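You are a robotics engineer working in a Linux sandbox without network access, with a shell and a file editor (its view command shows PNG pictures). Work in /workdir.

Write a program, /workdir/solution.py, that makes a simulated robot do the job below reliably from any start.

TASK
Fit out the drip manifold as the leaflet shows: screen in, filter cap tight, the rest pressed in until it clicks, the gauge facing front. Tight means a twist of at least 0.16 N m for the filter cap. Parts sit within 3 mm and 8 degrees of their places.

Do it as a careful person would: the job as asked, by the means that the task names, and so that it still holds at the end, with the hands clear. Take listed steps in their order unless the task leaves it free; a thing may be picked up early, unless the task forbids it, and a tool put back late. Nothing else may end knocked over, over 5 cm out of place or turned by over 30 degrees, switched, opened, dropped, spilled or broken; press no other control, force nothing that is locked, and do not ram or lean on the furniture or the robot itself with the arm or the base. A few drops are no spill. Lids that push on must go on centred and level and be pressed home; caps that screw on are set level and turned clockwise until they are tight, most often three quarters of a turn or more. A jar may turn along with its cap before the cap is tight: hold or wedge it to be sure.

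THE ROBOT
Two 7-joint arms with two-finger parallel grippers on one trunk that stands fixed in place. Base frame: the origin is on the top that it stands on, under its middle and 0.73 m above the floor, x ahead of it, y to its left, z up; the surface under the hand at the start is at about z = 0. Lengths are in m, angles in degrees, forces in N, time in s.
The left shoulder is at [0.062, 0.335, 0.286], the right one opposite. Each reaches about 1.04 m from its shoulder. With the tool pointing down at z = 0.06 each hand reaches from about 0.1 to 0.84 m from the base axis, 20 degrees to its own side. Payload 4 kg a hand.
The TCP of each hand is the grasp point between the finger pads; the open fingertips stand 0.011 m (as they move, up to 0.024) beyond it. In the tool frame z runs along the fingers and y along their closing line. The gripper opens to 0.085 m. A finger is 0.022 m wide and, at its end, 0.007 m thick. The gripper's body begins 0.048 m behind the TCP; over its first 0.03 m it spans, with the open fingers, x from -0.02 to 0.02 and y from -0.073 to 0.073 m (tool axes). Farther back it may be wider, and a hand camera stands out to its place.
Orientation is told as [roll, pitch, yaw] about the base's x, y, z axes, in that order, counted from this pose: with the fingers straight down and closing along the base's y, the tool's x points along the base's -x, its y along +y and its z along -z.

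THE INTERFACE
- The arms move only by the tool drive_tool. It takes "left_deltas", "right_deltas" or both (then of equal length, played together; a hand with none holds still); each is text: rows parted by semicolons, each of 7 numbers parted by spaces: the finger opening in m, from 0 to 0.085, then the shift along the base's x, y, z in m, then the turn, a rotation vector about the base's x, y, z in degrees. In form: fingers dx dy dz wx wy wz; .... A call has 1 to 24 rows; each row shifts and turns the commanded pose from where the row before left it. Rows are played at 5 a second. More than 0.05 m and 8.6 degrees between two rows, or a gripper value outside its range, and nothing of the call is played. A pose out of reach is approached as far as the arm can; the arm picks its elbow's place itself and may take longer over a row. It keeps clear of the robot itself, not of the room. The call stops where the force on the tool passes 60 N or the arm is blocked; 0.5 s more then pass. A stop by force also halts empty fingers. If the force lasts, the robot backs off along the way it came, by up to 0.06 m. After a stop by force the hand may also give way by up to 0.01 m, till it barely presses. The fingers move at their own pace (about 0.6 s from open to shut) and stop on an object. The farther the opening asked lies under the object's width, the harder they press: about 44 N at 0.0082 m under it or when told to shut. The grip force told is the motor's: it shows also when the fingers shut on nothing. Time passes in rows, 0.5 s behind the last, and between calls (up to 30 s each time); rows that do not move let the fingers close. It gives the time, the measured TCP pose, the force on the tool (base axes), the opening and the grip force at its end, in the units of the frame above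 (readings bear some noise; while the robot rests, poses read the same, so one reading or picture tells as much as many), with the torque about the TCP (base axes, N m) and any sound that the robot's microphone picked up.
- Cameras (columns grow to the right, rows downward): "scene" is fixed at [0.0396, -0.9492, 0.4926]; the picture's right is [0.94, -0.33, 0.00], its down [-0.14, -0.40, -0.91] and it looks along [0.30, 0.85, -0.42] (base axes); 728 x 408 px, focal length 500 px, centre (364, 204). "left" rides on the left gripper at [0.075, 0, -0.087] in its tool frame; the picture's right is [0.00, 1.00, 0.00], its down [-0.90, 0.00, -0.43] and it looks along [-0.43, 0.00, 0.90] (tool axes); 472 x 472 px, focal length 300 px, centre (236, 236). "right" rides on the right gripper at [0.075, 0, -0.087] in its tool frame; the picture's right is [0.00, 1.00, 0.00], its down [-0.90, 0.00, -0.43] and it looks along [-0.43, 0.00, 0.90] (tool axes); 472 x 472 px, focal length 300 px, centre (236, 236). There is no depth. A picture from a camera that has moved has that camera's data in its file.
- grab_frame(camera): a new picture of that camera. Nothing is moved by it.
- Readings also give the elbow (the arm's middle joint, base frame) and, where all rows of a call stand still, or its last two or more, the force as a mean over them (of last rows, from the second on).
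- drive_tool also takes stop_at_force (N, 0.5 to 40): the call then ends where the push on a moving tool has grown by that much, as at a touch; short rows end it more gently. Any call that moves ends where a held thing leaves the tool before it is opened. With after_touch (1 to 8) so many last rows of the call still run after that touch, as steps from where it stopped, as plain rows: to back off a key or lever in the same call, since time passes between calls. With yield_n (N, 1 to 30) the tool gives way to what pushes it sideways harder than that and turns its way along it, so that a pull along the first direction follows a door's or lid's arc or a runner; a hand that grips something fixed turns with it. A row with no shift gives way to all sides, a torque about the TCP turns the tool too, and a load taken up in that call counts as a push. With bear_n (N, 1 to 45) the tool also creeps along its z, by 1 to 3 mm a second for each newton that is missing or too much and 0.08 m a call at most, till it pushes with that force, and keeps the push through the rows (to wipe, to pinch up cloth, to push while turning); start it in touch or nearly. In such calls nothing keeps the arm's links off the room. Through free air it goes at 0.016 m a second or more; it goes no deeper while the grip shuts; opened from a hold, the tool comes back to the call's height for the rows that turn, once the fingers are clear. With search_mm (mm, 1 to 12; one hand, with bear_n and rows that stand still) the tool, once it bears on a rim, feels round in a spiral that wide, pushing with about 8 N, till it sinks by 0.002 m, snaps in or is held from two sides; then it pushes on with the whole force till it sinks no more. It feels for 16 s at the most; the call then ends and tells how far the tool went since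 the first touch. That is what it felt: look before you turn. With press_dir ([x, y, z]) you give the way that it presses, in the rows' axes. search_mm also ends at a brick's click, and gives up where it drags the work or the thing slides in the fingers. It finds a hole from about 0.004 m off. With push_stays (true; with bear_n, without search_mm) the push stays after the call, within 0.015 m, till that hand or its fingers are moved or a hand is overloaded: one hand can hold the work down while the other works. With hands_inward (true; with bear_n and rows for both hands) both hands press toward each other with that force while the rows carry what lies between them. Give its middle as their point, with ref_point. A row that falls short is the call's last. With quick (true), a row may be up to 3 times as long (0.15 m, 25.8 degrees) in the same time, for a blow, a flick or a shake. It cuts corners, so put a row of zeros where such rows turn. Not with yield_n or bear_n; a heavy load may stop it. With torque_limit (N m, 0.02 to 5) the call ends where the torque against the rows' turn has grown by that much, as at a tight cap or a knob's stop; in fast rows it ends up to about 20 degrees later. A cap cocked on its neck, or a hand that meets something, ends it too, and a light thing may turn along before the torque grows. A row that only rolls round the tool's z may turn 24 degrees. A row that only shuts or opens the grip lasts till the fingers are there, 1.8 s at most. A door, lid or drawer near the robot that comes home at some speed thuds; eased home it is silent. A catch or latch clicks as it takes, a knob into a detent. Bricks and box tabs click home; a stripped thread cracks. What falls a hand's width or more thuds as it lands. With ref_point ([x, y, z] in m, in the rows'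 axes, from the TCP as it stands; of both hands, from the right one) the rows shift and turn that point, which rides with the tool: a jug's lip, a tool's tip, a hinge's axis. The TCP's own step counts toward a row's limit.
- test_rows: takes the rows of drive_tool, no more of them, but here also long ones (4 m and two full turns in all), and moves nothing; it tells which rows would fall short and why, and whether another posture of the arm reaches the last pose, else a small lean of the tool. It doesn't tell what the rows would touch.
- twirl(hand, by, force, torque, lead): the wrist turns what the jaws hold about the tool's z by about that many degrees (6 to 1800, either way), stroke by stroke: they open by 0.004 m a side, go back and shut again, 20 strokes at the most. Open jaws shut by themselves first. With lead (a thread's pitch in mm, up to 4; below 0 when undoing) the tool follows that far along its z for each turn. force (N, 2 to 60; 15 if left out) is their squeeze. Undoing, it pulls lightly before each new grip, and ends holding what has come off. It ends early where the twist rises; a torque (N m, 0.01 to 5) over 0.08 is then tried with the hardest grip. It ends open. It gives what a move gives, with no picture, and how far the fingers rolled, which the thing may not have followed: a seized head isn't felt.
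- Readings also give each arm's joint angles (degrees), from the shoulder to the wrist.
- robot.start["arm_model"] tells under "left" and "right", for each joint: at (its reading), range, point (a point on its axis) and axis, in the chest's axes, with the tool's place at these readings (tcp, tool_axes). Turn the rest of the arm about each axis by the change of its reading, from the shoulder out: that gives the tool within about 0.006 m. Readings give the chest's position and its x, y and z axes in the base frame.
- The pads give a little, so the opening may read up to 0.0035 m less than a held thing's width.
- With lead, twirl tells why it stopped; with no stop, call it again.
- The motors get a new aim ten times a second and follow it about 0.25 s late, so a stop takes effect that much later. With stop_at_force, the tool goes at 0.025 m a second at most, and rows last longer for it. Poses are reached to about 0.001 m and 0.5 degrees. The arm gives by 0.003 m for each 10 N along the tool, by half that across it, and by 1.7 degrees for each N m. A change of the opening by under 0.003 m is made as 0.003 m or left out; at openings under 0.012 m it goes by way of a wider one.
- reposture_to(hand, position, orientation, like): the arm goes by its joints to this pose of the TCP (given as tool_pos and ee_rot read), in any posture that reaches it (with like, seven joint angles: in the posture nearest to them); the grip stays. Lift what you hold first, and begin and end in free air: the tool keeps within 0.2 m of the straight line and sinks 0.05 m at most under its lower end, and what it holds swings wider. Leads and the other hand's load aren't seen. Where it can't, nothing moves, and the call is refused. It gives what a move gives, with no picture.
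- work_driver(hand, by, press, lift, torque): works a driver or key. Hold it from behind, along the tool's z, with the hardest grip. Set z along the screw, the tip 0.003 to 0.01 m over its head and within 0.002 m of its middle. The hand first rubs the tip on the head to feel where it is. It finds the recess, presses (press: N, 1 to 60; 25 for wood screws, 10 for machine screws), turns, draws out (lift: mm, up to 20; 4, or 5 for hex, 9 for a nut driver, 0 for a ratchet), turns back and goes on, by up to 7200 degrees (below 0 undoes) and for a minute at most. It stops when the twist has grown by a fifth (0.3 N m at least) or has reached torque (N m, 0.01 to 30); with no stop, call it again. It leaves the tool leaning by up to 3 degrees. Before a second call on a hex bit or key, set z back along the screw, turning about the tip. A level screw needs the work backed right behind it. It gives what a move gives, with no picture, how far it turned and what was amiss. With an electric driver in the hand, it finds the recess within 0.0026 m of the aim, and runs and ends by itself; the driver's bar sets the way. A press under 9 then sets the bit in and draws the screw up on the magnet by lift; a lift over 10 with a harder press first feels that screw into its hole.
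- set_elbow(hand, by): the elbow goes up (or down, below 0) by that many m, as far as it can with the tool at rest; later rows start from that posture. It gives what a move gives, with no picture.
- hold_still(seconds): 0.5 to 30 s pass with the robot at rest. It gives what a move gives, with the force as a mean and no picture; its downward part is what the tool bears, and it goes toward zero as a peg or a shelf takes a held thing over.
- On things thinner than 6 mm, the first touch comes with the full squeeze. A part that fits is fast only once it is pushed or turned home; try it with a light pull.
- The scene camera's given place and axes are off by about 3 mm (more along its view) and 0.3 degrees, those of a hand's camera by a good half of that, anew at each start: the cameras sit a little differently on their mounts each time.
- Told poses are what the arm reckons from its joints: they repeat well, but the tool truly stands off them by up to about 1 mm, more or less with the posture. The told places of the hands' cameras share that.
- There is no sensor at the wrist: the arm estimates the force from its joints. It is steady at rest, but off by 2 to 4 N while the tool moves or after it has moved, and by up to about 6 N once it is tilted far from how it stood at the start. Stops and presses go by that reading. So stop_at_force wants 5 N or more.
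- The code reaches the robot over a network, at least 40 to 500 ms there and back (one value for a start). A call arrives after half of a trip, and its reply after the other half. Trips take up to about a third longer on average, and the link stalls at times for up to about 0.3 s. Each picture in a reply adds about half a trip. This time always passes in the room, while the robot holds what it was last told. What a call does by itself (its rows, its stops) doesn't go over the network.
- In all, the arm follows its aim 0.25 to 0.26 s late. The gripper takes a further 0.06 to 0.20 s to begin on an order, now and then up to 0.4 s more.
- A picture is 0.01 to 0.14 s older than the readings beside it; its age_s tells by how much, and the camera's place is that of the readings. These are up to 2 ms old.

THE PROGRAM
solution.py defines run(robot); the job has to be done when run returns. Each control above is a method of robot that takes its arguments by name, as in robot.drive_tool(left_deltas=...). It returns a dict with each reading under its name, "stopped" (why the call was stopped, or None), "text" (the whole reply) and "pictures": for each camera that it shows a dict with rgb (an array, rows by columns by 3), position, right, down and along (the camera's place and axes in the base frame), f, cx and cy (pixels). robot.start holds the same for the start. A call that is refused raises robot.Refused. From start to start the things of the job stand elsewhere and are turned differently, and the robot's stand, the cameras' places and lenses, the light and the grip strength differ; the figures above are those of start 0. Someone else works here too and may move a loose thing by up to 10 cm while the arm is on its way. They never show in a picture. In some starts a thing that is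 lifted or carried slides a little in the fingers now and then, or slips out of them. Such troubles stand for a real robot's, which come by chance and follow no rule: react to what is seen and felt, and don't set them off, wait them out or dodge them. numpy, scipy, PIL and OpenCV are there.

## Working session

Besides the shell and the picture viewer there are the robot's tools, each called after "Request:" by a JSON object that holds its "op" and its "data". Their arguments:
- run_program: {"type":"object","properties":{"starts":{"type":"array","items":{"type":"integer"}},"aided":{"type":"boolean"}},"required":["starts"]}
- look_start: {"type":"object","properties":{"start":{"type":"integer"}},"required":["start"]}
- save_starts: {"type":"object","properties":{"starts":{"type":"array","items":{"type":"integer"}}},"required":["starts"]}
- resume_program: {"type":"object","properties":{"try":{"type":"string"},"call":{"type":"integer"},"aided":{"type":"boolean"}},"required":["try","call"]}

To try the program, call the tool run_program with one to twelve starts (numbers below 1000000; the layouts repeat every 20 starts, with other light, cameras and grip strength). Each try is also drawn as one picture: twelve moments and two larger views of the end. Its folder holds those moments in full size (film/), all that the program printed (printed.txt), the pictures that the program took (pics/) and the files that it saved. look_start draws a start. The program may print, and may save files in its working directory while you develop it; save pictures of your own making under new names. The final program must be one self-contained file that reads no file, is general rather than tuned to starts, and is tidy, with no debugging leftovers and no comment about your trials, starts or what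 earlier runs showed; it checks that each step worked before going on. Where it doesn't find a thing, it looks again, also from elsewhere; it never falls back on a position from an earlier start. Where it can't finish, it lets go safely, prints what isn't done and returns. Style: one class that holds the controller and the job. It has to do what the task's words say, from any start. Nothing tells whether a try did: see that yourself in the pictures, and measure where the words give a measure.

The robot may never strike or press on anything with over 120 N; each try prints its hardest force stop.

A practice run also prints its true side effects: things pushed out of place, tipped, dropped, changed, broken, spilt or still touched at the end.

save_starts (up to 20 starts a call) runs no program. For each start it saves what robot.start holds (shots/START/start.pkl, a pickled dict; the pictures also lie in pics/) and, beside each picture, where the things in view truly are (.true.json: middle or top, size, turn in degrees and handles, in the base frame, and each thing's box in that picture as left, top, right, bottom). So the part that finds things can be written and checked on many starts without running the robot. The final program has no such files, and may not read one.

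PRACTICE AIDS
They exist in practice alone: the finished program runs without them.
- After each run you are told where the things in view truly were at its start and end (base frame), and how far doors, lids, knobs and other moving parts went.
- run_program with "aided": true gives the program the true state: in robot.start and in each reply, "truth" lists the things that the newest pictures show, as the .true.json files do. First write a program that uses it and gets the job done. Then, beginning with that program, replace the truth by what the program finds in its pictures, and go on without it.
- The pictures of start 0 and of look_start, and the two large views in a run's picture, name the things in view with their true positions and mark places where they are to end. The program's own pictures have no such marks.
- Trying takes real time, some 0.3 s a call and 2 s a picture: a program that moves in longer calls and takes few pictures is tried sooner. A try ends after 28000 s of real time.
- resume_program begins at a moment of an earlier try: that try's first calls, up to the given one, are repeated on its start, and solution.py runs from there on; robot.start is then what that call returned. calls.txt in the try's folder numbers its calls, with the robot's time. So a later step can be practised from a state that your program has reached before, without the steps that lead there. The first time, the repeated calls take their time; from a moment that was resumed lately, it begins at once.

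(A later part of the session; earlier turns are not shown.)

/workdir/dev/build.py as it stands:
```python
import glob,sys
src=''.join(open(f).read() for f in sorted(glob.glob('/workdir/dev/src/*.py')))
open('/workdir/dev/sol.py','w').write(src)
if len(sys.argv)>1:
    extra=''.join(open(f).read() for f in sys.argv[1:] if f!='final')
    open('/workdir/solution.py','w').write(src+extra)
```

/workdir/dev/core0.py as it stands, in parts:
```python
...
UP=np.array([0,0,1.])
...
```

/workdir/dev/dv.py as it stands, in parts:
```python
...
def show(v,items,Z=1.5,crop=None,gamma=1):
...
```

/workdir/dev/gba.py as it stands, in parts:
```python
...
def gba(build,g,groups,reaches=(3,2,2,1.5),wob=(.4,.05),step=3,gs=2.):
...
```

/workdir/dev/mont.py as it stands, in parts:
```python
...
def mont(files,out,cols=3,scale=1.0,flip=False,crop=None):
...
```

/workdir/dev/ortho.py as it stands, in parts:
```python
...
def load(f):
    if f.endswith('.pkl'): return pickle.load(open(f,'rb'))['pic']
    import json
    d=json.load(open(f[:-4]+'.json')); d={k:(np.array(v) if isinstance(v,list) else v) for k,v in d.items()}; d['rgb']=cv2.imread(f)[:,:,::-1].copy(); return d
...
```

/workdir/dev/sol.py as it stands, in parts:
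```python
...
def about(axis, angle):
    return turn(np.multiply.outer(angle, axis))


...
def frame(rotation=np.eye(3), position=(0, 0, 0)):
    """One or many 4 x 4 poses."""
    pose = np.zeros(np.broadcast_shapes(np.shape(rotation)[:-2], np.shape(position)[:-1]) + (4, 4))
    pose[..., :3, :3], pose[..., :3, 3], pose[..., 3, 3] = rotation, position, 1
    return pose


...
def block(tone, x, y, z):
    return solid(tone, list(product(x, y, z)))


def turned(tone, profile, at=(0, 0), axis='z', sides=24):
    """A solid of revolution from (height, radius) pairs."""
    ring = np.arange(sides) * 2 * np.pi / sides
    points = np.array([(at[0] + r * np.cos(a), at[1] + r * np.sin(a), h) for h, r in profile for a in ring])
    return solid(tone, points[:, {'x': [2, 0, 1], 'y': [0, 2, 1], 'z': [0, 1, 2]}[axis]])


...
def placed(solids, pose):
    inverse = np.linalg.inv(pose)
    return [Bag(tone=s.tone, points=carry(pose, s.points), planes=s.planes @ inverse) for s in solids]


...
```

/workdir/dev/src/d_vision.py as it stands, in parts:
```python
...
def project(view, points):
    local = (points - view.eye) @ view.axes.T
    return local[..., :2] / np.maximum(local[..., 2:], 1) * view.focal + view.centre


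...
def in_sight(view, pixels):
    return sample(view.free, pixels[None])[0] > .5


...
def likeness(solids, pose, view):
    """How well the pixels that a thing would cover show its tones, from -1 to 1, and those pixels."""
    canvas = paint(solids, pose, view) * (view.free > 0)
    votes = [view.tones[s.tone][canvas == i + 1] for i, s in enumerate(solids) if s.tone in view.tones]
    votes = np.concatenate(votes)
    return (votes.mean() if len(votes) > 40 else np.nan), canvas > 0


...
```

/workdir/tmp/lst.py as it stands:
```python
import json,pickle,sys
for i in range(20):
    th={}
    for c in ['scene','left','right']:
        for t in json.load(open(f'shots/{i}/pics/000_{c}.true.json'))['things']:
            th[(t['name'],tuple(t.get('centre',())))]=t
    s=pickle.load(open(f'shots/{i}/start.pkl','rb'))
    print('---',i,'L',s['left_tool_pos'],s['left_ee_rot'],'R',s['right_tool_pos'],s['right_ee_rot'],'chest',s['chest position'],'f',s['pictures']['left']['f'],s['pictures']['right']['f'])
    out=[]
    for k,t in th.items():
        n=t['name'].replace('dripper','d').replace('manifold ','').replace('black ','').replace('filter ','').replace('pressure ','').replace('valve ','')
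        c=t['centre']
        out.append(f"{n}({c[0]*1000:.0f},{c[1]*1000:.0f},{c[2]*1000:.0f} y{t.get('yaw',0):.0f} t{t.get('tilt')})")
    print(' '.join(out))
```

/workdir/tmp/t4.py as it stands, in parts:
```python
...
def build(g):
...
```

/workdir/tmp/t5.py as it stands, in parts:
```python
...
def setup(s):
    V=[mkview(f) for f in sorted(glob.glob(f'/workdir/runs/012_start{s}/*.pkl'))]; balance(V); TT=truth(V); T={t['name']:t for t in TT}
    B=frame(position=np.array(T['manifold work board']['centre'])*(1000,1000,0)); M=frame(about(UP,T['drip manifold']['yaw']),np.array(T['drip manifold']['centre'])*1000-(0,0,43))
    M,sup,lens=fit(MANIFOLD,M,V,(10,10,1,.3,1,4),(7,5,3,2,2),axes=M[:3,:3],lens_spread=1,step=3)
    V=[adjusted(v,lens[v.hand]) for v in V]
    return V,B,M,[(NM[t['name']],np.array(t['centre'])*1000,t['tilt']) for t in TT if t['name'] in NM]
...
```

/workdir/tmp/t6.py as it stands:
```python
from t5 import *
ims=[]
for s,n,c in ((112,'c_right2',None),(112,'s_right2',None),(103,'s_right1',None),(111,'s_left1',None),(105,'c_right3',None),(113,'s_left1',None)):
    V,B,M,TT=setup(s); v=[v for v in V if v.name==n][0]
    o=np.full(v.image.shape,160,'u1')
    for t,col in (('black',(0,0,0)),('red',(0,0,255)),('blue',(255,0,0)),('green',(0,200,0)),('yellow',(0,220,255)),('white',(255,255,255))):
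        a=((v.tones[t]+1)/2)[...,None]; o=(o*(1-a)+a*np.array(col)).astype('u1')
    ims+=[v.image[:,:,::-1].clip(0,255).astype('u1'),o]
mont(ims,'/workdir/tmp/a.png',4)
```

```bash
cd /workdir; python3 dev/build.py; cd tmp; python3 t6.py; cd ..; python3 tmp/lst.py | cut -c1-700 | head -24
```

```text
--- 0 L [0.5431, -0.0009, 0.2821] [0.0, 0.0, -0.1] R [0.5045, -0.4987, 0.2617] [0.0, 0.0, 0.0] chest [-0.0001, -0.0001, 0.2858] f 300.4 300.4
drip manifold(325,-70,43 y-90 t0) screen(395,280,40 y-90 t0) cap(285,280,25 y-90 t0) handle(187,251,9 y144 t90) gauge(405,236,18 y-118 t90) blue d(318,-391,19 y-40 t90) green d(188,-249,9 y-139 t90) stopper(450,-308,17 y8 t90) yellow d(314,-328,19 y179 t90) yellow d(404,-309,19 y64 t90) blue d(239,-474,19 y-146 t90) green d(471,-357,19 y-78 t90) stopper(168,-196,8 y132 t90) leaflet(654,-94,138 y-91 t0) work board(375,-70,12 y-90 t0) blue cloth(289,-589,17 y0 tNone)
--- 1 L [0.4531, -0.0759, 0.3713] [0.0, -0.1, -0.1] R [0.3719, -0.5556, 0.3662] [0.0, 0.0, 0.0] chest [-0.0, -0.0001, 0.2858] f 300.4 300.4
drip manifold(325,-70,43 y-90 t0) screen(408,296,40 y149 t0) cap(271,296,25 y96 t0) handle(214,191,17 y-77 t90) gauge(395,190,45 y-90 t0) blue d(319,-365,19 y-65 t90) green d(219,-142,18 y103 t90) stopper(485,-352,17 y-29 t90) yellow d(275,-419,30 y-90 t0) yellow d(398,-431,18 y-15 t90) blue d(195,-463,10 y94 t99) green d(431,-274,18 y41 t90) stopper(275,-372,26 y-90 t0) leaflet(648,-70,138 y-90 t0) blue cloth(289,-589,17 y0 tNone) work board(375,-70,12 y-90 t0)
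--- 2 L [0.4561, 0.0569, 0.3706] [0.0, 0.0, -0.1] R [0.3658, -0.2784, 0.3425] [0.0, 0.0, 0.0] chest [-0.0001, -0.0, 0.2857] f 300.4 300.4
drip manifold(325,30,43 y-90 t0) screen(395,380,40 y-90 t0) cap(267,385,25 y12 t0) gauge(395,290,45 y-90 t0) blue d(317,-216,19 y41 t90) green d(187,-58,10 y139 t90) stopper(442,-258,17 y89 t90) yellow d(235,-52,19 y31 t90) yellow d(405,-369,19 y-10 t90) blue d(214,-379,19 y-93 t90) green d(438,-218,19 y16 t90) stopper(314,-292,17 y69 t90) leaflet(648,30,138 y-90 t0) work board(375,30,12 y-90 t0) blue cloth(289,-489,17 y0 tNone)
--- 3 L [0.457, 0.0504, 0.372] [0.0, 0.0, 0.0] R [0.4929, -0.3446, 0.289] [-0.2, 0.1, 0.0] chest [-0.0001, 0.0001, 0.2858] f 300.4 300.4
drip manifold(311,11,41 y23 t1) screen(407,278,40 y149 t0) cap(285,280,25 y-90 t0) handle(206,328,17 y-47 t90) gauge(395,190,45 y-90 t0) blue d(397,-289,19 y34 t90) green d(214,-217,19 y-133 t90) stopper(382,-326,17 y-174 t90) yellow d(307,-406,19 y-157 t90) yellow d(345,-275,19 y86 t90) blue d(249,-174,19 y-156 t90) green d(486,-313,19 y163 t90) stopper(292,-222,17 y147 t90) leaflet(652,-45,138 y-90 t0) work board(375,-70,12 y-90 t0) blue cloth(289,-589,17 y0 tNone)
--- 4 L [0.4176, 0.1924, 0.338] [0.0, 0.0, 0.0] R [0.4239, -0.1801, 0.3609] [0.0, -0.1, -0.1] chest [-0.0, -0.0, 0.2856] f 300.4 300.4
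drip manifold(275,30,43 y-90 t0) screen(354,360,40 y-100 t0) cap(245,363,25 y-114 t0) handle(169,254,17 y-143 t90) gauge(345,290,45 y-90 t0) blue d(407,-253,19 y55 t90) green d(129,-144,10 y-164 t90) stopper(374,-298,17 y0 t90) yellow d(254,-315,19 y54 t90) yellow d(383,-193,19 y30 t90) blue d(126,-91,10 y-28 t90) green d(364,-363,19 y19 t90) stopper(166,-3,17 y57 t90) leaflet(608,31,138 y-90 t0) work board(325,30,12 y-90 t0)
--- 5 L [0.4569, -0.0491, 0.3712] [0.0, 0.0, -0.1] R [0.392, -0.3763, 0.3251] [0.0, 0.0, -0.1] chest [0.0001, 0.0001, 0.2859] f 300.4 300.4
drip manifold(325,-70,43 y-90 t0) screen(395,280,40 y-90 t0) cap(268,281,25 y127 t0) handle(173,293,8 y133 t90) gauge(373,238,18 y138 t90) blue d(425,-448,19 y-55 t90) green d(196,-187,11 y101 t99) stopper(476,-342,17 y-104 t90) yellow d(166,-251,9 y141 t90) yellow d(465,-398,19 y-166 t90) blue d(304,-365,19 y-93 t90) green d(425,-340,19 y-28 t90) stopper(303,-418,17 y-100 t90) leaflet(648,-70,138 y-90 t0) work board(375,-70,12 y-90 t0) blue cloth(289,-589,17 y0 tNone)
--- 6 L [0.492, 0.4251, 0.3149] [0.0, 0.0, 0.0] R [0.5361, -0.0875, 0.288] [0.1, 0.0, 0.0] chest [0.0001, 0.0001, 0.2858] f 300.4 300.4
drip manifold(325,130,43 y-90 t0) screen(382,467,40 y-179 t0) cap(285,480,25 y-90 t0) handle(234,341,17 y79 t90) gauge(395,390,45 y-90 t0) blue d(391,-131,18 y45 t90) green d(225,96,18 y70 t90) stopper(414,-190,17 y40 t90) yellow d(179,-12,10 y-176 t90) yellow d(422,-264,19 y168 t90) blue d(228,-55,18 y1 t90) green d(480,-148,18 y37 t90) stopper(229,-2,17 y-36 t90) leaflet(654,123,138 y-90 t0) work board(375,130,12 y-90 t0)
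--- 7 L [0.5357, 0.0887, 0.2815] [0.0, 0.1, 0.2] R [0.493, -0.4146, 0.301] [-0.1, -0.2, -0.1] chest [0.0002, 0.0003, 0.2857] f 300.4 300.4
drip manifold(332,45,41 y5 t1) screen(395,280,40 y-90 t0) cap(285,280,25 y-90 t0) handle(183,264,9 y-16 t90) gauge(395,190,45 y-90 t0) blue d(404,-444,18 y-110 t90) green d(176,-270,10 y103 t90) stopper(414,-398,17 y-130 t90) yellow d(212,-149,18 y93 t90) yellow d(468,-279,18 y-179 t90) blue d(310,-462,18 y154 t90) green d(444,-474,18 y81 t90) stopper(212,-200,17 y146 t90) leaflet(659,-69,138 y-90 t0) work board(375,-70,12 y-90 t0) blue cloth(289,-589,17 y0 tNone)
--- 8 L [0.4373, 0.1417, 0.3461] [0.0, 0.0, 0.0] R [0.4691, -0.2748, 0.287] [0.0, -0.1, 0.0] chest [-0.0001, 0.0001, 0.2856] f 300.4 300.4
drip manifold(325,-20,43 y-90 t0) screen(395,330,40 y-90 t0) cap(297,341,25 y-2 t0) handle(214,287,17 y-53 t90) gauge(395,240,45 y-90 t0) blue d(320,-381,19 y-43 t90) green d(178,-167,10 y41 t90) stopper(457,-241,17 y77 t90) yellow d(275,-369,30 y-90 t0) yellow d(419,-229,19 y-16 t90) blue d(275,-416,30 y-90 t0) green d(414,-361,19 y47 t90) stopper(231,-118,17 y-60 t90) leaflet(648,-20,138 y-90 t0) work board(375,-20,12 y-90 t0) blue cloth(289,-539,17 y0 tNone)
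--- 9 L [0.4592, 0.0279, 0.3721] [-0.1, 0.0, 0.0] R [0.4489, -0.4657, 0.3318] [-0.1, -0.1, 0.0] chest [0.0001, -0.0, 0.2857] f 300.4 300.4
drip manifold(321,46,41 y11 t1) screen(415,399,40 y167 t0) cap(285,380,25 y-90 t0) handle(234,298,17 y65 t90) gauge(395,290,45 y-90 t0) blue d(460,-317,19 y117 t90) green d(315,-377,19 y112 t90) stopper(385,-323,17 y116 t90) yellow d(166,-121,9 y176 t90) yellow d(420,-338,19 y153 t90) blue d(304,-311,19 y-178 t90) green d(342,-176,19 y-162 t90) stopper(182,-376,8 y100 t90) leaflet(659,36,138 y-90 t0) blue cloth(289,-489,17 y0 tNone) work board(375,30,12 y-90 t0)
--- 10 L [0.4456, 0.3109, 0.2706] [0.0, -0.1, 0.0] R [0.3748, -0.03, 0.3176] [0.0, 0.0, 0.0] chest [0.0, -0.0001, 0.2859] f 300.4 300.4
drip manifold(275,130,43 y-90 t0) screen(363,503,40 y-163 t0) cap(225,485,25 y-157 t0) handle(178,366,17 y-134 t90) gauge(345,390,45 y-90 t0) blue d(269,-204,18 y-40 t90) green d(157,-60,18 y128 t90) stopper(396,-95,17 y108 t90) yellow d(225,-219,30 y-90 t0) yellow d(392,-165,18 y86 t90) blue d(261,-122,18 y-9 t90) green d(410,-239,18 y110 t90) stopper(167,85,17 y-56 t90) leaflet(598,130,138 y-90 t0) work board(325,130,12 y-90 t0)
--- 11 L [0.4207, 0.1852, 0.3259] [0.0, 0.0, -0.1] R [0.3581, -0.1176, 0.3691] [0.0, 0.0, -0.1] chest [0.0, 0.0001, 0.2856] f 300.4 300.4
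drip manifold(275,80,43 y-90 t0) screen(345,430,40 y-90 t0) cap(235,430,25 y-90 t0) gauge(345,340,45 y-90 t0) blue d(370,-284,18 y-24 t90) stopper(411,-242,17 y77 t90) yellow d(166,-329,18 y16 t90) yellow d(271,-142,18 y92 t90) blue d(254,-308,20 y28 t71) green d(267,-259,18 y148 t90) stopper(253,-181,17 y121 t90) leaflet(602,52,138 y-89 t0) work board(325,80,12 y-90 t0)
```

View /workdir/tmp/a.png

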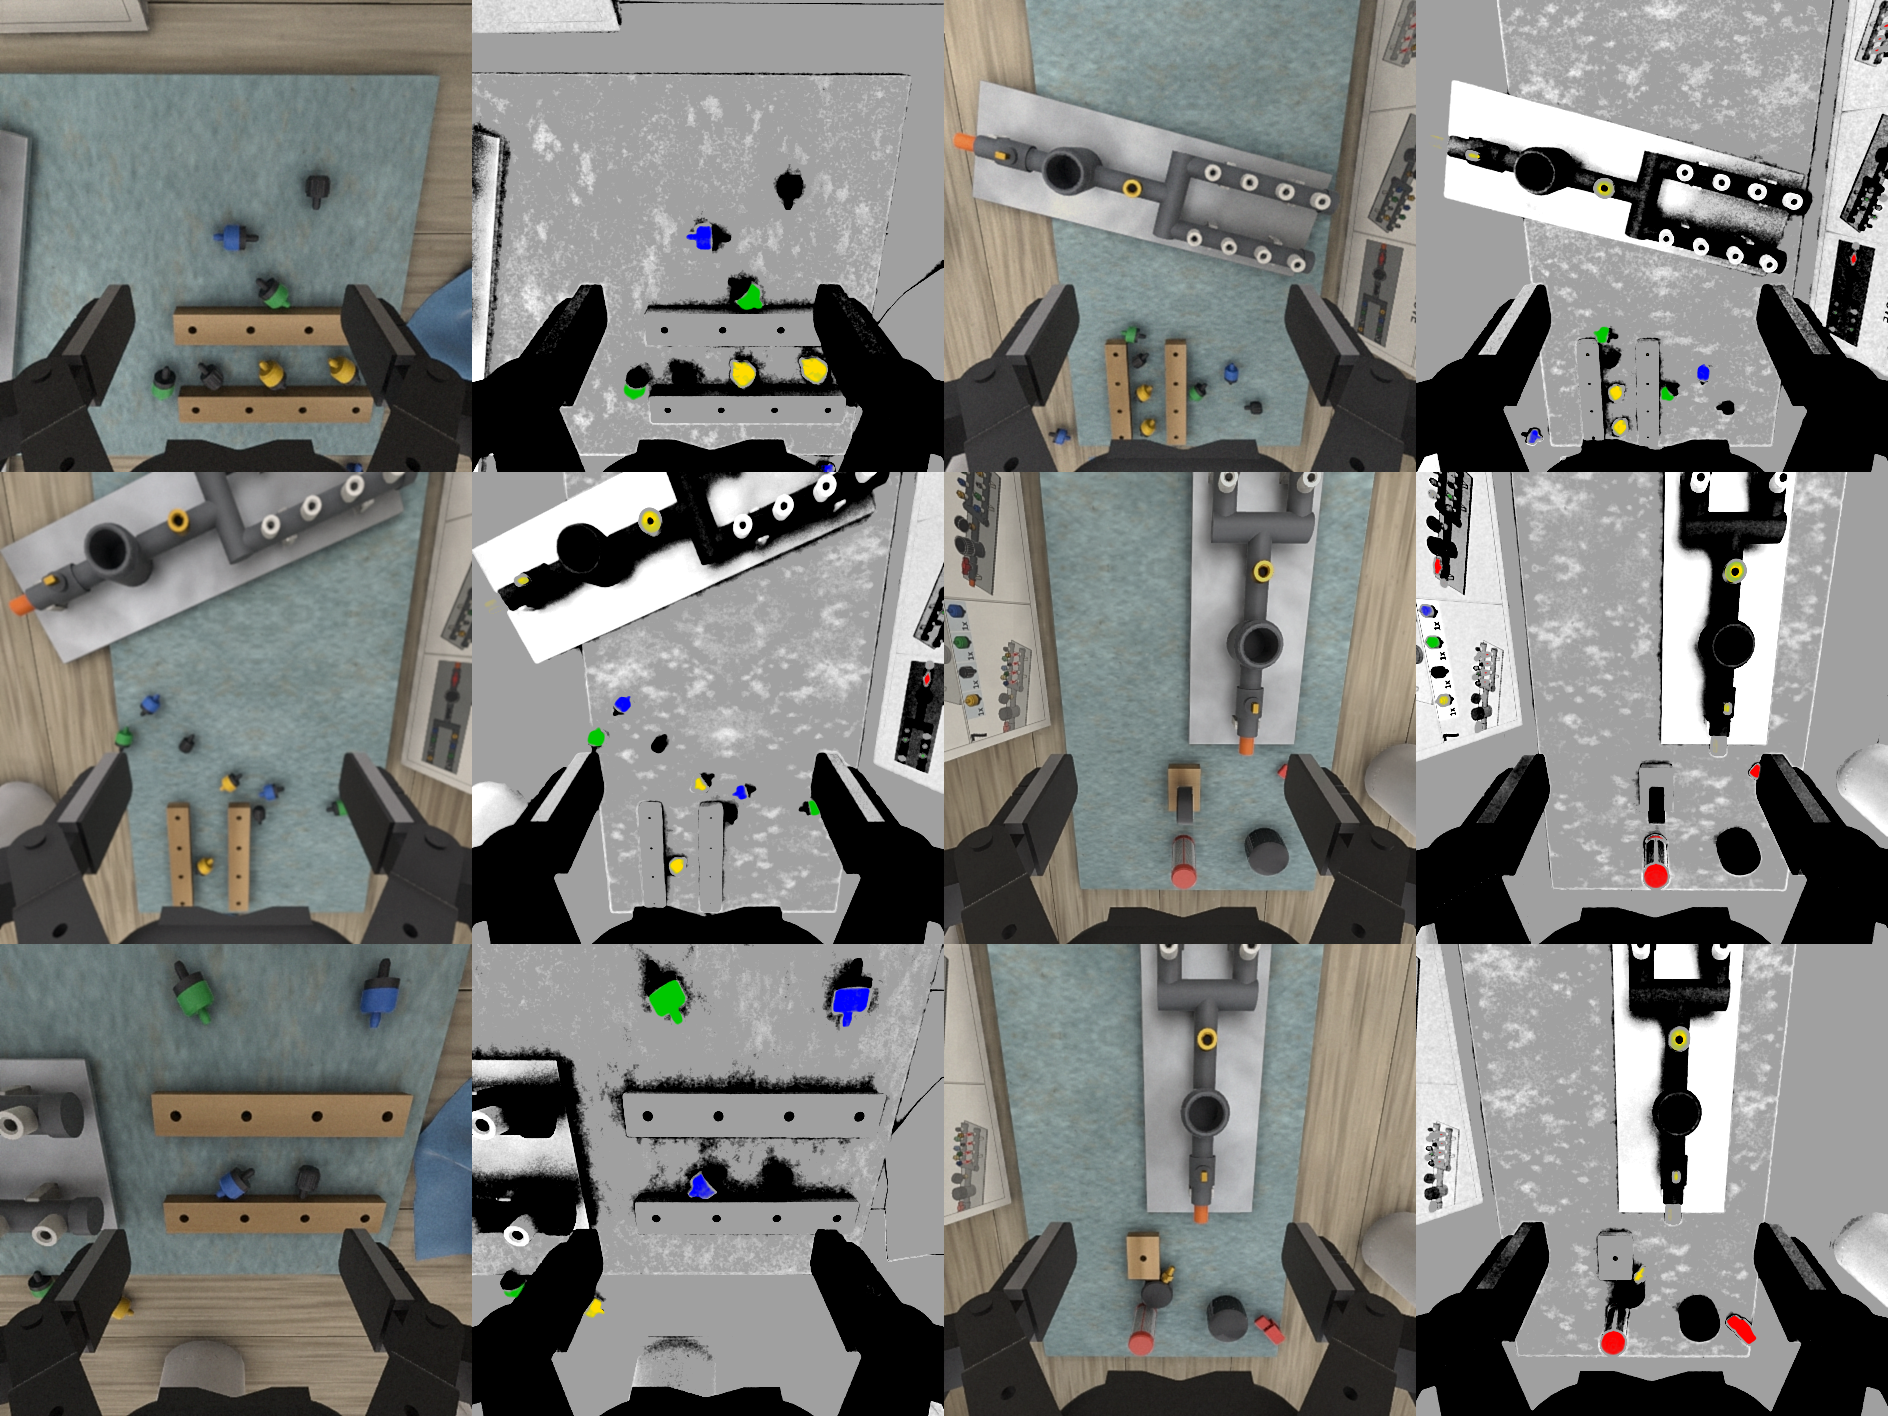

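```bash
cd /workdir/tmp; cat > t7.py <<'EOF'
from t5 import *
OUT={}
for s in (100,101,103,105,111,112,113,117):
    V,B,M,TT=setup(s); sup=placed(BOARD[:4],B)+placed(MANIFOLD[:1],M); res=[]
    for n,c,tilt in TT:
        kind=KINDS[n]
        W=[v for v in V if in_sight(v,project(v,c)+np.array([[0,0],[12,12],[-12,12],[12,-12],[-12,-12]])).all()]
        W.sort(key=lambda v:np.linalg.norm(v.eye-c)); W=W[:4]
        if not W: continue
        best=(0,None)
        rests=[r for r,h in kind.rests]+[UPRIGHT]
        for r in rests:
            if (abs(r[2,2])>.9)!=(tilt<30 or tilt>150): continue
            for yaw in ([0.] if len(kind.spins)>2 and abs(r[2,2])>.9 else np.arange(0,360,15.)):
                p=frame(about(UP,yaw)@r,c)
                p,e,_=fit(kind.solids,p,W[:2],(.5,.5,.5,5,5,8),(3,2),step=1.5)
                t=np.nanmean([likeness(kind.solids,p,v)[0] for v in W[:2]]); sc=np.nanmean(e)+.3*t
                if sc>best[0]: best=sc,p
        if best[1] is None: print('none',n); continue
        p,e,_=fit(kind.solids,best[1],W,(2,2,2,6,6,8),(3,2,2),step=1.5)
        print(s,n,c,tilt,'d',p[:3,3]-c,'axis',p[:3,2],'e',e,'dist',[int(np.linalg.norm(v.eye-c)) for v in W])
        res.append((n,c,tilt,p,[v.name for v in W],e))
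    OUT[s]=res
pickle.dump(OUT,open('parts.pkl','wb'))
EOF
time python3 t7.py 2>/dev/null
```

```text
100 screen [395. 280.  40.] 0 d [-0.05 -0.01 -0.31] axis [-0. -0.  1.] e [0.88 0.78 0.9  0.84] dist [196, 217, 333, 353]
100 cap [285. 280.  25.] 0 d [ 0.2  -0.01  3.07] axis [-0.01  0.    1.  ] e [0.96 1.   0.95 1.  ] dist [225, 281, 350, 369]
100 handle [187. 251.   9.] 90 d [-2.04  0.22 -0.85] axis [0.57 0.82 0.03] e [0.92 0.77 0.86] dist [285, 401, 403]
100 gauge [405. 236.  18.] 90 d [-0.46  0.04 -1.27] axis [-0.88  0.47  0.  ] e [0.73 0.67 0.72 0.58] dist [213, 225, 360, 367]
100 blue [ 318. -391.   19.] 90 d [-1.63 -0.12  0.04] axis [-0.68  0.74  0.  ] e [0.79 0.98 0.81] dist [255, 360, 363]
100 green [ 188. -249.    9.] 90 d [-1.3   1.06  0.69] axis [ 0.66 -0.75  0.01] e [0.88 0.95 0.88 0.91] dist [275, 293, 346, 388]
100 stopper [ 450. -308.   17.] 90 d [-1.54  0.31  0.57] axis [-0.2   0.98  0.01] e [0.99 0.82 1.   1.  ] dist [226, 232, 306, 361]
100 yellow [ 314. -328.   19.] 90 d [-1.55  0.53  0.41] axis [ 0.97 -0.25  0.  ] e [0.88 0.82 0.98 0.89] dist [225, 291, 310, 315]
100 yellow [ 404. -309.   19.] 90 d [-1.39 -0.05  0.14] axis [-0.27 -0.96  0.  ] e [0.98 0.98 0.99 0.96] dist [217, 239, 298, 349]
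100 blue [ 239. -474.   19.] 90 d [-1.83  0.48 -0.17] axis [0.96 0.29 0.03] e [0.8  0.87] dist [331, 361]
100 green [ 471. -357.   19.] 90 d [-1.42 -0.5  -0.63] axis [-0.13  0.99  0.01] e [0.9  0.95] dist [232, 373]
100 stopper [ 168. -196.    8.] 90 d [-1.12  0.52  0.23] axis [ 0.74  0.67 -0.01] e [1. 1. 1.] dist [291, 351, 405]
101 screen [408. 296.  40.] 0 d [ 1.28 -0.7  -1.13] axis [ 0. -0.  1.] e [0.78 0.75 0.96 0.95] dist [275, 279, 332, 363]
101 cap [271. 296.  25.] 0 d [ 1.09 -0.84  1.62] axis [ 0. -0.  1.] e [0.95 0.93 0.98 1.  ] dist [226, 326, 351, 380]
101 handle [214. 191.  17.] 90 d [ 0.45 -0.6  -2.78] axis [-0.97 -0.22  0.03] e [0.91 0.82 0.88] dist [226, 237, 375]
101 gauge [395. 190.  45.] 0 d [ 0.5  -0.32 -2.44] axis [-0.   -0.06  1.  ] e [0.92 0.79 0.7 ] dist [227, 325, 406]
101 blue [ 319. -365.   19.] 90 d [-0.34 -1.24  0.32] axis [-0.91 -0.42  0.  ] e [0.82 0.74 0.63 0.85] dist [225, 295, 333, 334]
101 green [ 219. -142.   18.] 90 d [ 0.44 -0.84  1.13] axis [0.98 0.22 0.01] e [0.92 0.88 0.93 0.82] dist [225, 272, 295, 313]
101 stopper [ 485. -352.   17.] 90 d [-0.05 -1.47  0.33] axis [-0.5  -0.87 -0.  ] e [0.96] dist [378]
101 yellow [ 275. -419.   30.] 0 d [-0.19 -1.12  0.62] axis [0.   0.02 1.  ] e [0.97 0.78] dist [252, 349]
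101 yellow [ 398. -431.   18.] 90 d [ 0.28 -0.8   1.07] axis [-0.26 -0.97  0.01] e [0.98 0.94 0.91] dist [233, 307, 354]
101 blue [ 195. -463.   10.] 99 d [-0.11 -1.24  1.09] axis [-0.99 -0.01 -0.17] e [0.85 0.95] dist [331, 385]
101 green [ 431. -274.   18.] 90 d [-0.33 -1.68  0.51] axis [ 0.65 -0.76  0.02] e [0.93 0.97 0.99 0.86] dist [225, 286, 353, 419]
101 stopper [ 275. -372.   26.] 0 d [-0.48 -1.29  0.23] axis [0.06 0.04 1.  ] e [1.   0.93 1.   1.  ] dist [241, 343, 356, 366]
103 screen [407. 278.  40.] 0 d [-0.56  0.11 -0.44] axis [ 0. -0.  1.] e [0.92 0.95 0.96] dist [198, 336, 355]
103 cap [285. 280.  25.] 0 d [-0.3  -0.12  2.56] axis [-0.02  0.    1.  ] e [0.96 0.99 0.97 1.  ] dist [225, 311, 352, 370]
103 handle [206. 328.  17.] 90 d [-1.14  1.15  0.01] axis [-0.71 -0.71 -0.01] e [0.87 0.86] dist [284, 376]
103 gauge [395. 190.  45.] 0 d [-0.88  1.2  -1.38] axis [ 0.01 -0.03  1.  ] e [0.94 0.75 0.73 0.85] dist [225, 278, 324, 338]
103 blue [ 397. -289.   19.] 90 d [-0.54 -0.29 -0.96] axis [-0.96 -0.28  0.03] e [0.87 0.88 0.88 0.93] dist [218, 259, 346, 404]
103 green [ 214. -217.   19.] 90 d [-1.05 -0.44 -0.98] axis [0.36 0.93 0.03] e [0.94 0.94 0.88] dist [253, 298, 379]
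103 stopper [ 382. -326.   17.] 90 d [-0.13 -1.04 -1.23] axis [-0.07  1.   -0.03] e [0.79 0.81 0.78] dist [221, 347, 424]
103 yellow [ 307. -406.   19.] 90 d [-0.99 -0.8  -0.61] axis [0.69 0.72 0.05] e [0.75 0.68 0.73] dist [256, 360, 474]
103 yellow [ 345. -275.   19.] 90 d [-0.36 -0.21 -0.72] axis [-0.78 -0.62  0.03] e [0.94 0.97 0.99 0.97] dist [226, 253, 344, 394]
103 blue [ 249. -174.   19.] 90 d [-0.67 -0.41 -1.11] axis [0.67 0.75 0.02] e [0.76 0.81 0.86 0.82] dist [225, 278, 294, 341]
103 green [ 486. -313.   19.] 90 d [-0.25 -0.71 -0.96] axis [0.98 0.18 0.02] e [0.88 1.   0.92] dist [225, 235, 369]
103 stopper [ 292. -222.   17.] 90 d [-0.69  0.04 -0.97] axis [-0.53 -0.85 -0.03] e [0.96 1.   0.93 0.98] dist [231, 257, 359, 377]
105 screen [395. 280.  40.] 0 d [-0.22 -0.38 -0.35] axis [0. 0. 1.] e [0.84 0.79 0.96 0.72] dist [197, 209, 331, 350]
105 cap [268. 281.  25.] 0 d [-0.3  -0.43  2.9 ] axis [-0.   -0.01  1.  ] e [0.98 0.92 0.97 1.  ] dist [224, 272, 352, 371]
105 handle [173. 293.   8.] 90 d [-1.56 -0.23  0.38] axis [0.69 0.72 0.08] e [0.92 0.69] dist [289, 398]
105 gauge [373. 238.  18.] 90 d [-0.38 -0.06 -0.91] axis [ 0.68  0.73 -0.02] e [0.65 0.58 0.71 0.55] dist [209, 223, 355, 361]
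105 blue [ 425. -448.   19.] 90 d [-1.04 -0.48  1.17] axis [-1.    0.    0.01] e [0.81 0.89 0.79] dist [221, 249, 356]
105 green [ 196. -187.   11.] 99 d [-0.76 -0.07  0.75] axis [-0.99  0.04 -0.16] e [0.97 0.87 0.9  0.86] dist [277, 332, 395, 404]
105 stopper [ 476. -342.   17.] 90 d [-0.53 -0.6   1.19] axis [-0.97  0.25 -0.01] e [0.99 1.  ] dist [220, 374]
105 yellow [ 166. -251.    9.] 90 d [-1.14 -0.21  0.94] axis [-0.63 -0.77  0.02] e [0.94 0.94 0.96] dist [298, 361, 400]
105 yellow [ 465. -398.   19.] 90 d [-1.1  -0.56  1.17] axis [ 0.82 -0.57  0.04] e [0.95 0.94 1.  ] dist [226, 377, 382]
105 blue [ 304. -365.   19.] 90 d [-1.4  -0.51  1.31] axis [-0.62  0.78  0.02] e [0.83 0.88 0.76 0.84] dist [225, 284, 338, 358]
105 green [ 425. -340.   19.] 90 d [-1.13 -0.55  0.86] axis [-0.88 -0.48  0.01] e [0.86 0.92 0.92 0.9 ] dist [206, 226, 316, 358]
105 stopper [ 303. -418.   17.] 90 d [-1.76 -1.2   1.55] axis [ 0.99 -0.1   0.05] e [0.75 0.89 0.8 ] dist [234, 295, 358]
111 screen [345. 430.  40.] 0 d [-0.32  0.33 -0.4 ] axis [ 0. -0.  1.] e [0.84 0.86 0.85 0.88] dist [239, 281, 332, 431]
111 cap [235. 430.  25.] 0 d [-0.2  -0.73  2.86] axis [0.   0.01 1.  ] e [0.88 1.   0.95] dist [227, 366, 457]
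111 handle [201. 326.  17.] 90 d [-0.45 -0.13  0.01] axis [ 0.56  0.82 -0.07] e [0.78 0.8  0.5  0.59] dist [233, 287, 361, 363]
111 gauge [345. 340.  45.] 0 d [-0.51 -0.13 -0.8 ] axis [0.01 0.01 1.  ] e [0.86 0.73 0.96 0.78] dist [227, 229, 318, 374]
111 blue [ 370. -284.   18.] 90 d [0.65 1.04 0.7 ] axis [0.4  0.92 0.02] e [0.78 0.83 0.69] dist [220, 345, 398]
111 green [ 127. -107.   10.] 90 d [0.41 0.57 1.06] axis [-0.15  0.99 -0.  ] e [0.93 0.97 0.9  0.86] dist [283, 299, 354, 417]
111 stopper [ 411. -242.   17.] 90 d [ 0.49  1.17 -0.2 ] axis [-0.97  0.23  0.01] e [0.86 0.99 0.98 1.  ] dist [224, 262, 356, 384]
111 yellow [ 166. -329.   18.] 90 d [ 0.74  0.68 -0.38] axis [ 0.26 -0.97 -0.02] e [0.96] dist [391]
111 yellow [ 271. -142.   18.] 90 d [0.02 0.44 1.58] axis [-1.   -0.03  0.02] e [0.99 0.87 0.94 1.  ] dist [225, 296, 298, 357]
111 blue [ 254. -308.   20.] 71 d [ 0.82  1.17 -0.36] axis [-0.91  0.29  0.3 ] e [0.92 0.87] dist [356, 420]
111 green [ 267. -259.   18.] 90 d [0.8  0.6  0.24] axis [-0.53 -0.85  0.  ] e [0.95 0.88 0.89 0.97] dist [225, 263, 357, 394]
111 stopper [ 253. -181.   17.] 90 d [0.21 0.94 1.11] axis [-0.85 -0.53  0.02] e [0.77 0.69 0.81 0.67] dist [220, 294, 312, 321]
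112 screen [405. 412.  40.] 0 d [ 0.6   0.75 -0.21] axis [-0. -0.  1.] e [0.9  0.92] dist [330, 422]
112 cap [285. 430.  25.] 0 d [0.03 1.11 0.29] axis [-0.05  0.05  1.  ] e [0.95 0.98] dist [350, 446]
112 handle [210. 288.  17.] 90 d [-0.06 -0.06 -2.16] axis [-1.   -0.    0.01] e [0.89] dist [376]
112 gauge [449. 287.  18.] 90 d [ 0.86  0.75 -0.93] axis [0.3  0.95 0.  ] e [0.78 0.76 0.77] dist [224, 362, 384]
112 blue [ 431. -210.   18.] 90 d [0.4  0.7  1.62] axis [0.02 1.   0.02] e [0.82 0.74 0.94 0.95] dist [227, 267, 277, 366]
112 green [ 299. -148.   18.] 90 d [0.76 0.95 1.91] axis [-0.98  0.2   0.01] e [0.88 0.92 0.84 0.9 ] dist [226, 299, 305, 356]
112 stopper [ 465. -269.   17.] 90 d [-0.02  0.71  0.85] axis [ 1.   -0.   -0.03] e [0.92 0.97 1.  ] dist [230, 266, 366]
112 yellow [ 308. -242.   18.] 90 d [0.25 0.66 2.06] axis [0.76 0.65 0.03] e [0.78 0.79 0.82 0.91] dist [250, 264, 288, 352]
112 yellow [ 313. -304.   18.] 90 d [0.15 1.21 2.12] axis [0.59 0.8  0.04] e [0.93 0.99 0.84] dist [227, 347, 413]
112 blue [ 178. -329.   10.] 90 d [-0.05  0.59 -0.52] axis [ 0.95 -0.31  0.04] e [0.86] dist [393]
112 green [ 386. -239.   18.] 90 d [0.38 0.44 1.85] axis [-0.66 -0.75  0.04] e [0.95 0.85 0.97 0.89] dist [245, 352, 382, 474]
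112 stopper [ 308. -187.   17.] 90 d [0.33 1.07 1.33] axis [-0.77 -0.64 -0.01] e [0.74 0.79 0.88 1.  ] dist [239, 280, 288, 365]
113 screen [395. 430.  40.] 0 d [-0.04  0.62 -0.91] axis [-0. -0.  1.] e [0.96 0.9  0.86 0.79] dist [198, 204, 336, 434]
113 cap [285. 430.  25.] 0 d [0.16 0.32 1.39] axis [-0.01  0.    1.  ] e [0.97 0.94 0.99 0.95] dist [227, 261, 353, 448]
113 handle [222. 454.  17.] 90 d [-1.25  0.96 -1.26] axis [0.72 0.69 0.06] e [0.8  0.83 0.75] dist [260, 383, 482]
113 gauge [373. 383.  18.] 90 d [ 0.21  0.64 -0.64] axis [ 0.47  0.88 -0.09] e [0.63 0.55 0.78 0.65] dist [225, 233, 348, 421]
113 blue [ 321. -253.   18.] 90 d [0.48 0.96 0.19] axis [0.31 0.95 0.03] e [0.9  0.88 0.69] dist [224, 350, 387]
113 green [ 177. -111.   10.] 90 d [ 0.02  0.88 -1.12] axis [ 0.95 -0.31  0.01] e [0.89 0.9  0.94 0.94] dist [281, 301, 357, 393]
113 stopper [ 402. -174.   17.] 90 d [ 0.15  0.46 -0.38] axis [-0.98 -0.19  0.  ] e [0.97 0.97 0.98 1.  ] dist [220, 309, 363, 373]
113 yellow [ 275. -269.   30.] 0 d [0.36 1.08 0.1 ] axis [-0.02 -0.08  1.  ] e [0.79 0.79 0.87] dist [208, 343, 389]
113 yellow [ 300. -199.   18.] 90 d [0.57 1.43 0.28] axis [-0.33 -0.94  0.01] e [0.83 0.83 0.83 0.92] dist [226, 243, 322, 333]
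113 blue [ 317. -315.   18.] 90 d [ 0.34  1.02 -0.08] axis [-0.68 -0.73  0.03] e [0.82 0.88 0.81] dist [233, 346, 418]
113 green [ 431. -125.   18.] 90 d [0.49 1.22 0.16] axis [-0.54  0.84  0.02] e [0.95 0.95 0.91 0.94] dist [227, 290, 298, 358]
113 stopper [ 275. -222.   26.] 0 d [0.16 0.7  6.06] axis [-0.    0.02 -1.  ] e [0.96 1.   1.  ] dist [212, 354, 373]
117 screen [395. 480.  40.] 0 d [ 0.39  0.01 -1.23] axis [-0.01  0.01  1.  ] e [0.89] dist [349]
117 cap [285. 480.  25.] 0 d [-0.14  0.13  1.62] axis [-0.03  0.03  1.  ] e [1. 1.] dist [311, 366]
117 handle [207. 424.  17.] 90 d [-0.19  0.03 -0.97] axis [-0.92 -0.39 -0.01] e [0.86] dist [380]
117 gauge [395. 390.  45.] 0 d [-0.35  0.9  -2.02] axis [ 0.   -0.06  1.  ] e [0.96 0.79 0.66] dist [225, 322, 404]
117 blue [ 317. -247.   19.] 90 d [-0.76  0.09  0.11] axis [0.12 0.99 0.03] e [0.73 0.72 0.97 0.69] dist [240, 274, 351, 383]
117 green [ 275. -125.   30.] 0 d [-0.65 -0.23 -0.8 ] axis [0.01 0.01 1.  ] e [0.86 0.96 0.96 0.85] dist [227, 295, 344, 430]
117 stopper [ 404. -178.   17.] 90 d [-0.96  0.36 -0.16] axis [ 0.34 -0.94 -0.  ] e [0.98 0.85 1.   0.98] dist [236, 252, 364, 364]
117 yellow [209.  26.  18.] 90 d [-0.41 -0.31  0.4 ] axis [0.14 0.99 0.01] e [0.99 0.92 0.9  0.96] dist [229, 269, 320, 322]
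117 yellow [ 317. -157.   18.] 90 d [-0.16 -0.07  0.44] axis [-0.39 -0.92  0.01] e [0.95 0.97 0.95 0.98] dist [232, 327, 333, 355]
117 blue [ 275. -266.   30.] 0 d [-0.6  -0.27  0.57] axis [-0.    0.01  1.  ] e [0.96 1.   0.98] dist [238, 344, 388]
117 green [ 452. -162.   19.] 90 d [-0.54  0.1  -0.05] axis [ 0.86  0.51 -0.  ] e [0.95 0.95 1.   0.95] dist [226, 273, 368, 467]
117 stopper [197. -62.  10.] 103 d [-0.33 -0.33 -0.32] axis [-0.74 -0.63 -0.23] e [0.94 0.93 0.95 0.91] dist [234, 286, 294, 386]
real	0m25.225s
user	0m28.006s
sys	0m0.396s
```

```bash
cd /workdir/tmp; cat > t8.py <<'EOF'
from t5 import *
from gba import gba
OUT=pickle.load(open('parts.pkl','rb')); S={s:setup(s) for s in OUT}
def groups(names,cond=lambda r:True):
    G=[]
    for s,res in OUT.items():
        V={v.name:v for v in S[s][0]}
        for r in res:
            n,c,tilt,p,vs,e=r
            if n in names and cond(r):
                p=p.copy(); p[2,3]=c[2]
                G.append(dict(views=[V[x] for x in vs],pose=p,spread=np.array([1,1,.5,3,3,6.]),ls=.05,s=s,n=n))
    return G
ims=[]
def run(build,g,G,n=4):
    g=gba(build,g,G,step=1.5,gs=3.,reaches=(3,3,2,2,1.5))
    for x in G[:n]: ims.append(show(x['views'][0],[(build(g),x['p'])],Z=4,crop=380,gamma=.7))
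run(lambda g:[turned('black',[(-16,g['r0']),(g['z1'],g['r1']),(g['z2'],g['r2'])])],dict(r0=26,r1=26,z1=11,z2=16,r2=23.3),groups(['cap']))
run(lambda g:[rod('red',(-31,g['a']),g['r']),rod('mesh',(g['a'],g['b']),g['m']),rod('red',(g['b'],g['t']),g['r'])],dict(a=-23,b=23,t=31,r=15,m=14.5),groups(['screen']))
run(lambda g:[block('red',(-g['hx'],g['hx']),(-g['hy'],g['hy']),(g['z0'],2)),block('red',(-g['hx'],g['hx']),(-g['ky'],g['ky']),(2,g['z1'])),block('red',(-g['wx'],g['wx']),(-g['wy'],g['wy']),(g['w0'],g['w1']))],dict(hx=8.7,hy=7.5,z0=-10,ky=7,z1=8,wx=26,wy=2.2,w0=-6.5,w1=10),groups(['handle']))
G=groups(['gauge']); 
run(lambda g:[rod('black',(-g['y'],g['y']),g['r'],(0,g['c']),'y'),rod('white',(-g['y']-.1,-g['y']),g['f'],(0,g['c']),'y'),rod('yellow',(g['n1'],-9),g['k'],sides=12),rod('yellow',(g['n0'],g['n1']),g['n'],sides=12),turned('yellow',[(g['e'],2.7),(g['e']+2,g['s']),(g['n0'],g['s'])],sides=12)],dict(y=9,r=21,c=11,f=18.5,n1=-14,k=4,n0=-20,n=7,e=-32,s=3.8),G,8)
mont(ims,'a.png',4)
EOF
time python3 t8.py 2>/dev/null
```

```text
med 0.14 {'r0': 26.24, 'r1': 26.53, 'z1': 9.79, 'z2': 12.0, 'r2': 26.07}
med 0.183 {'a': -23.14, 'b': 23.19, 't': 29.61, 'r': 15.13, 'm': 14.61}
med 0.254 {'hx': 8.3, 'hy': 6.99, 'z0': -9.7, 'ky': 5.78, 'z1': 7.98, 'wx': 25.73, 'wy': 1.12, 'w0': -6.63, 'w1': 9.86}
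med 0.222 {'y': 8.81, 'r': 20.82, 'c': 10.77, 'f': 18.97, 'n1': -15.15, 'k': 4.31, 'n0': -21.29, 'n': 6.78, 'e': -31.46, 's': 1.83}
real	0m11.496s
user	0m13.588s
sys	0m1.210s
```

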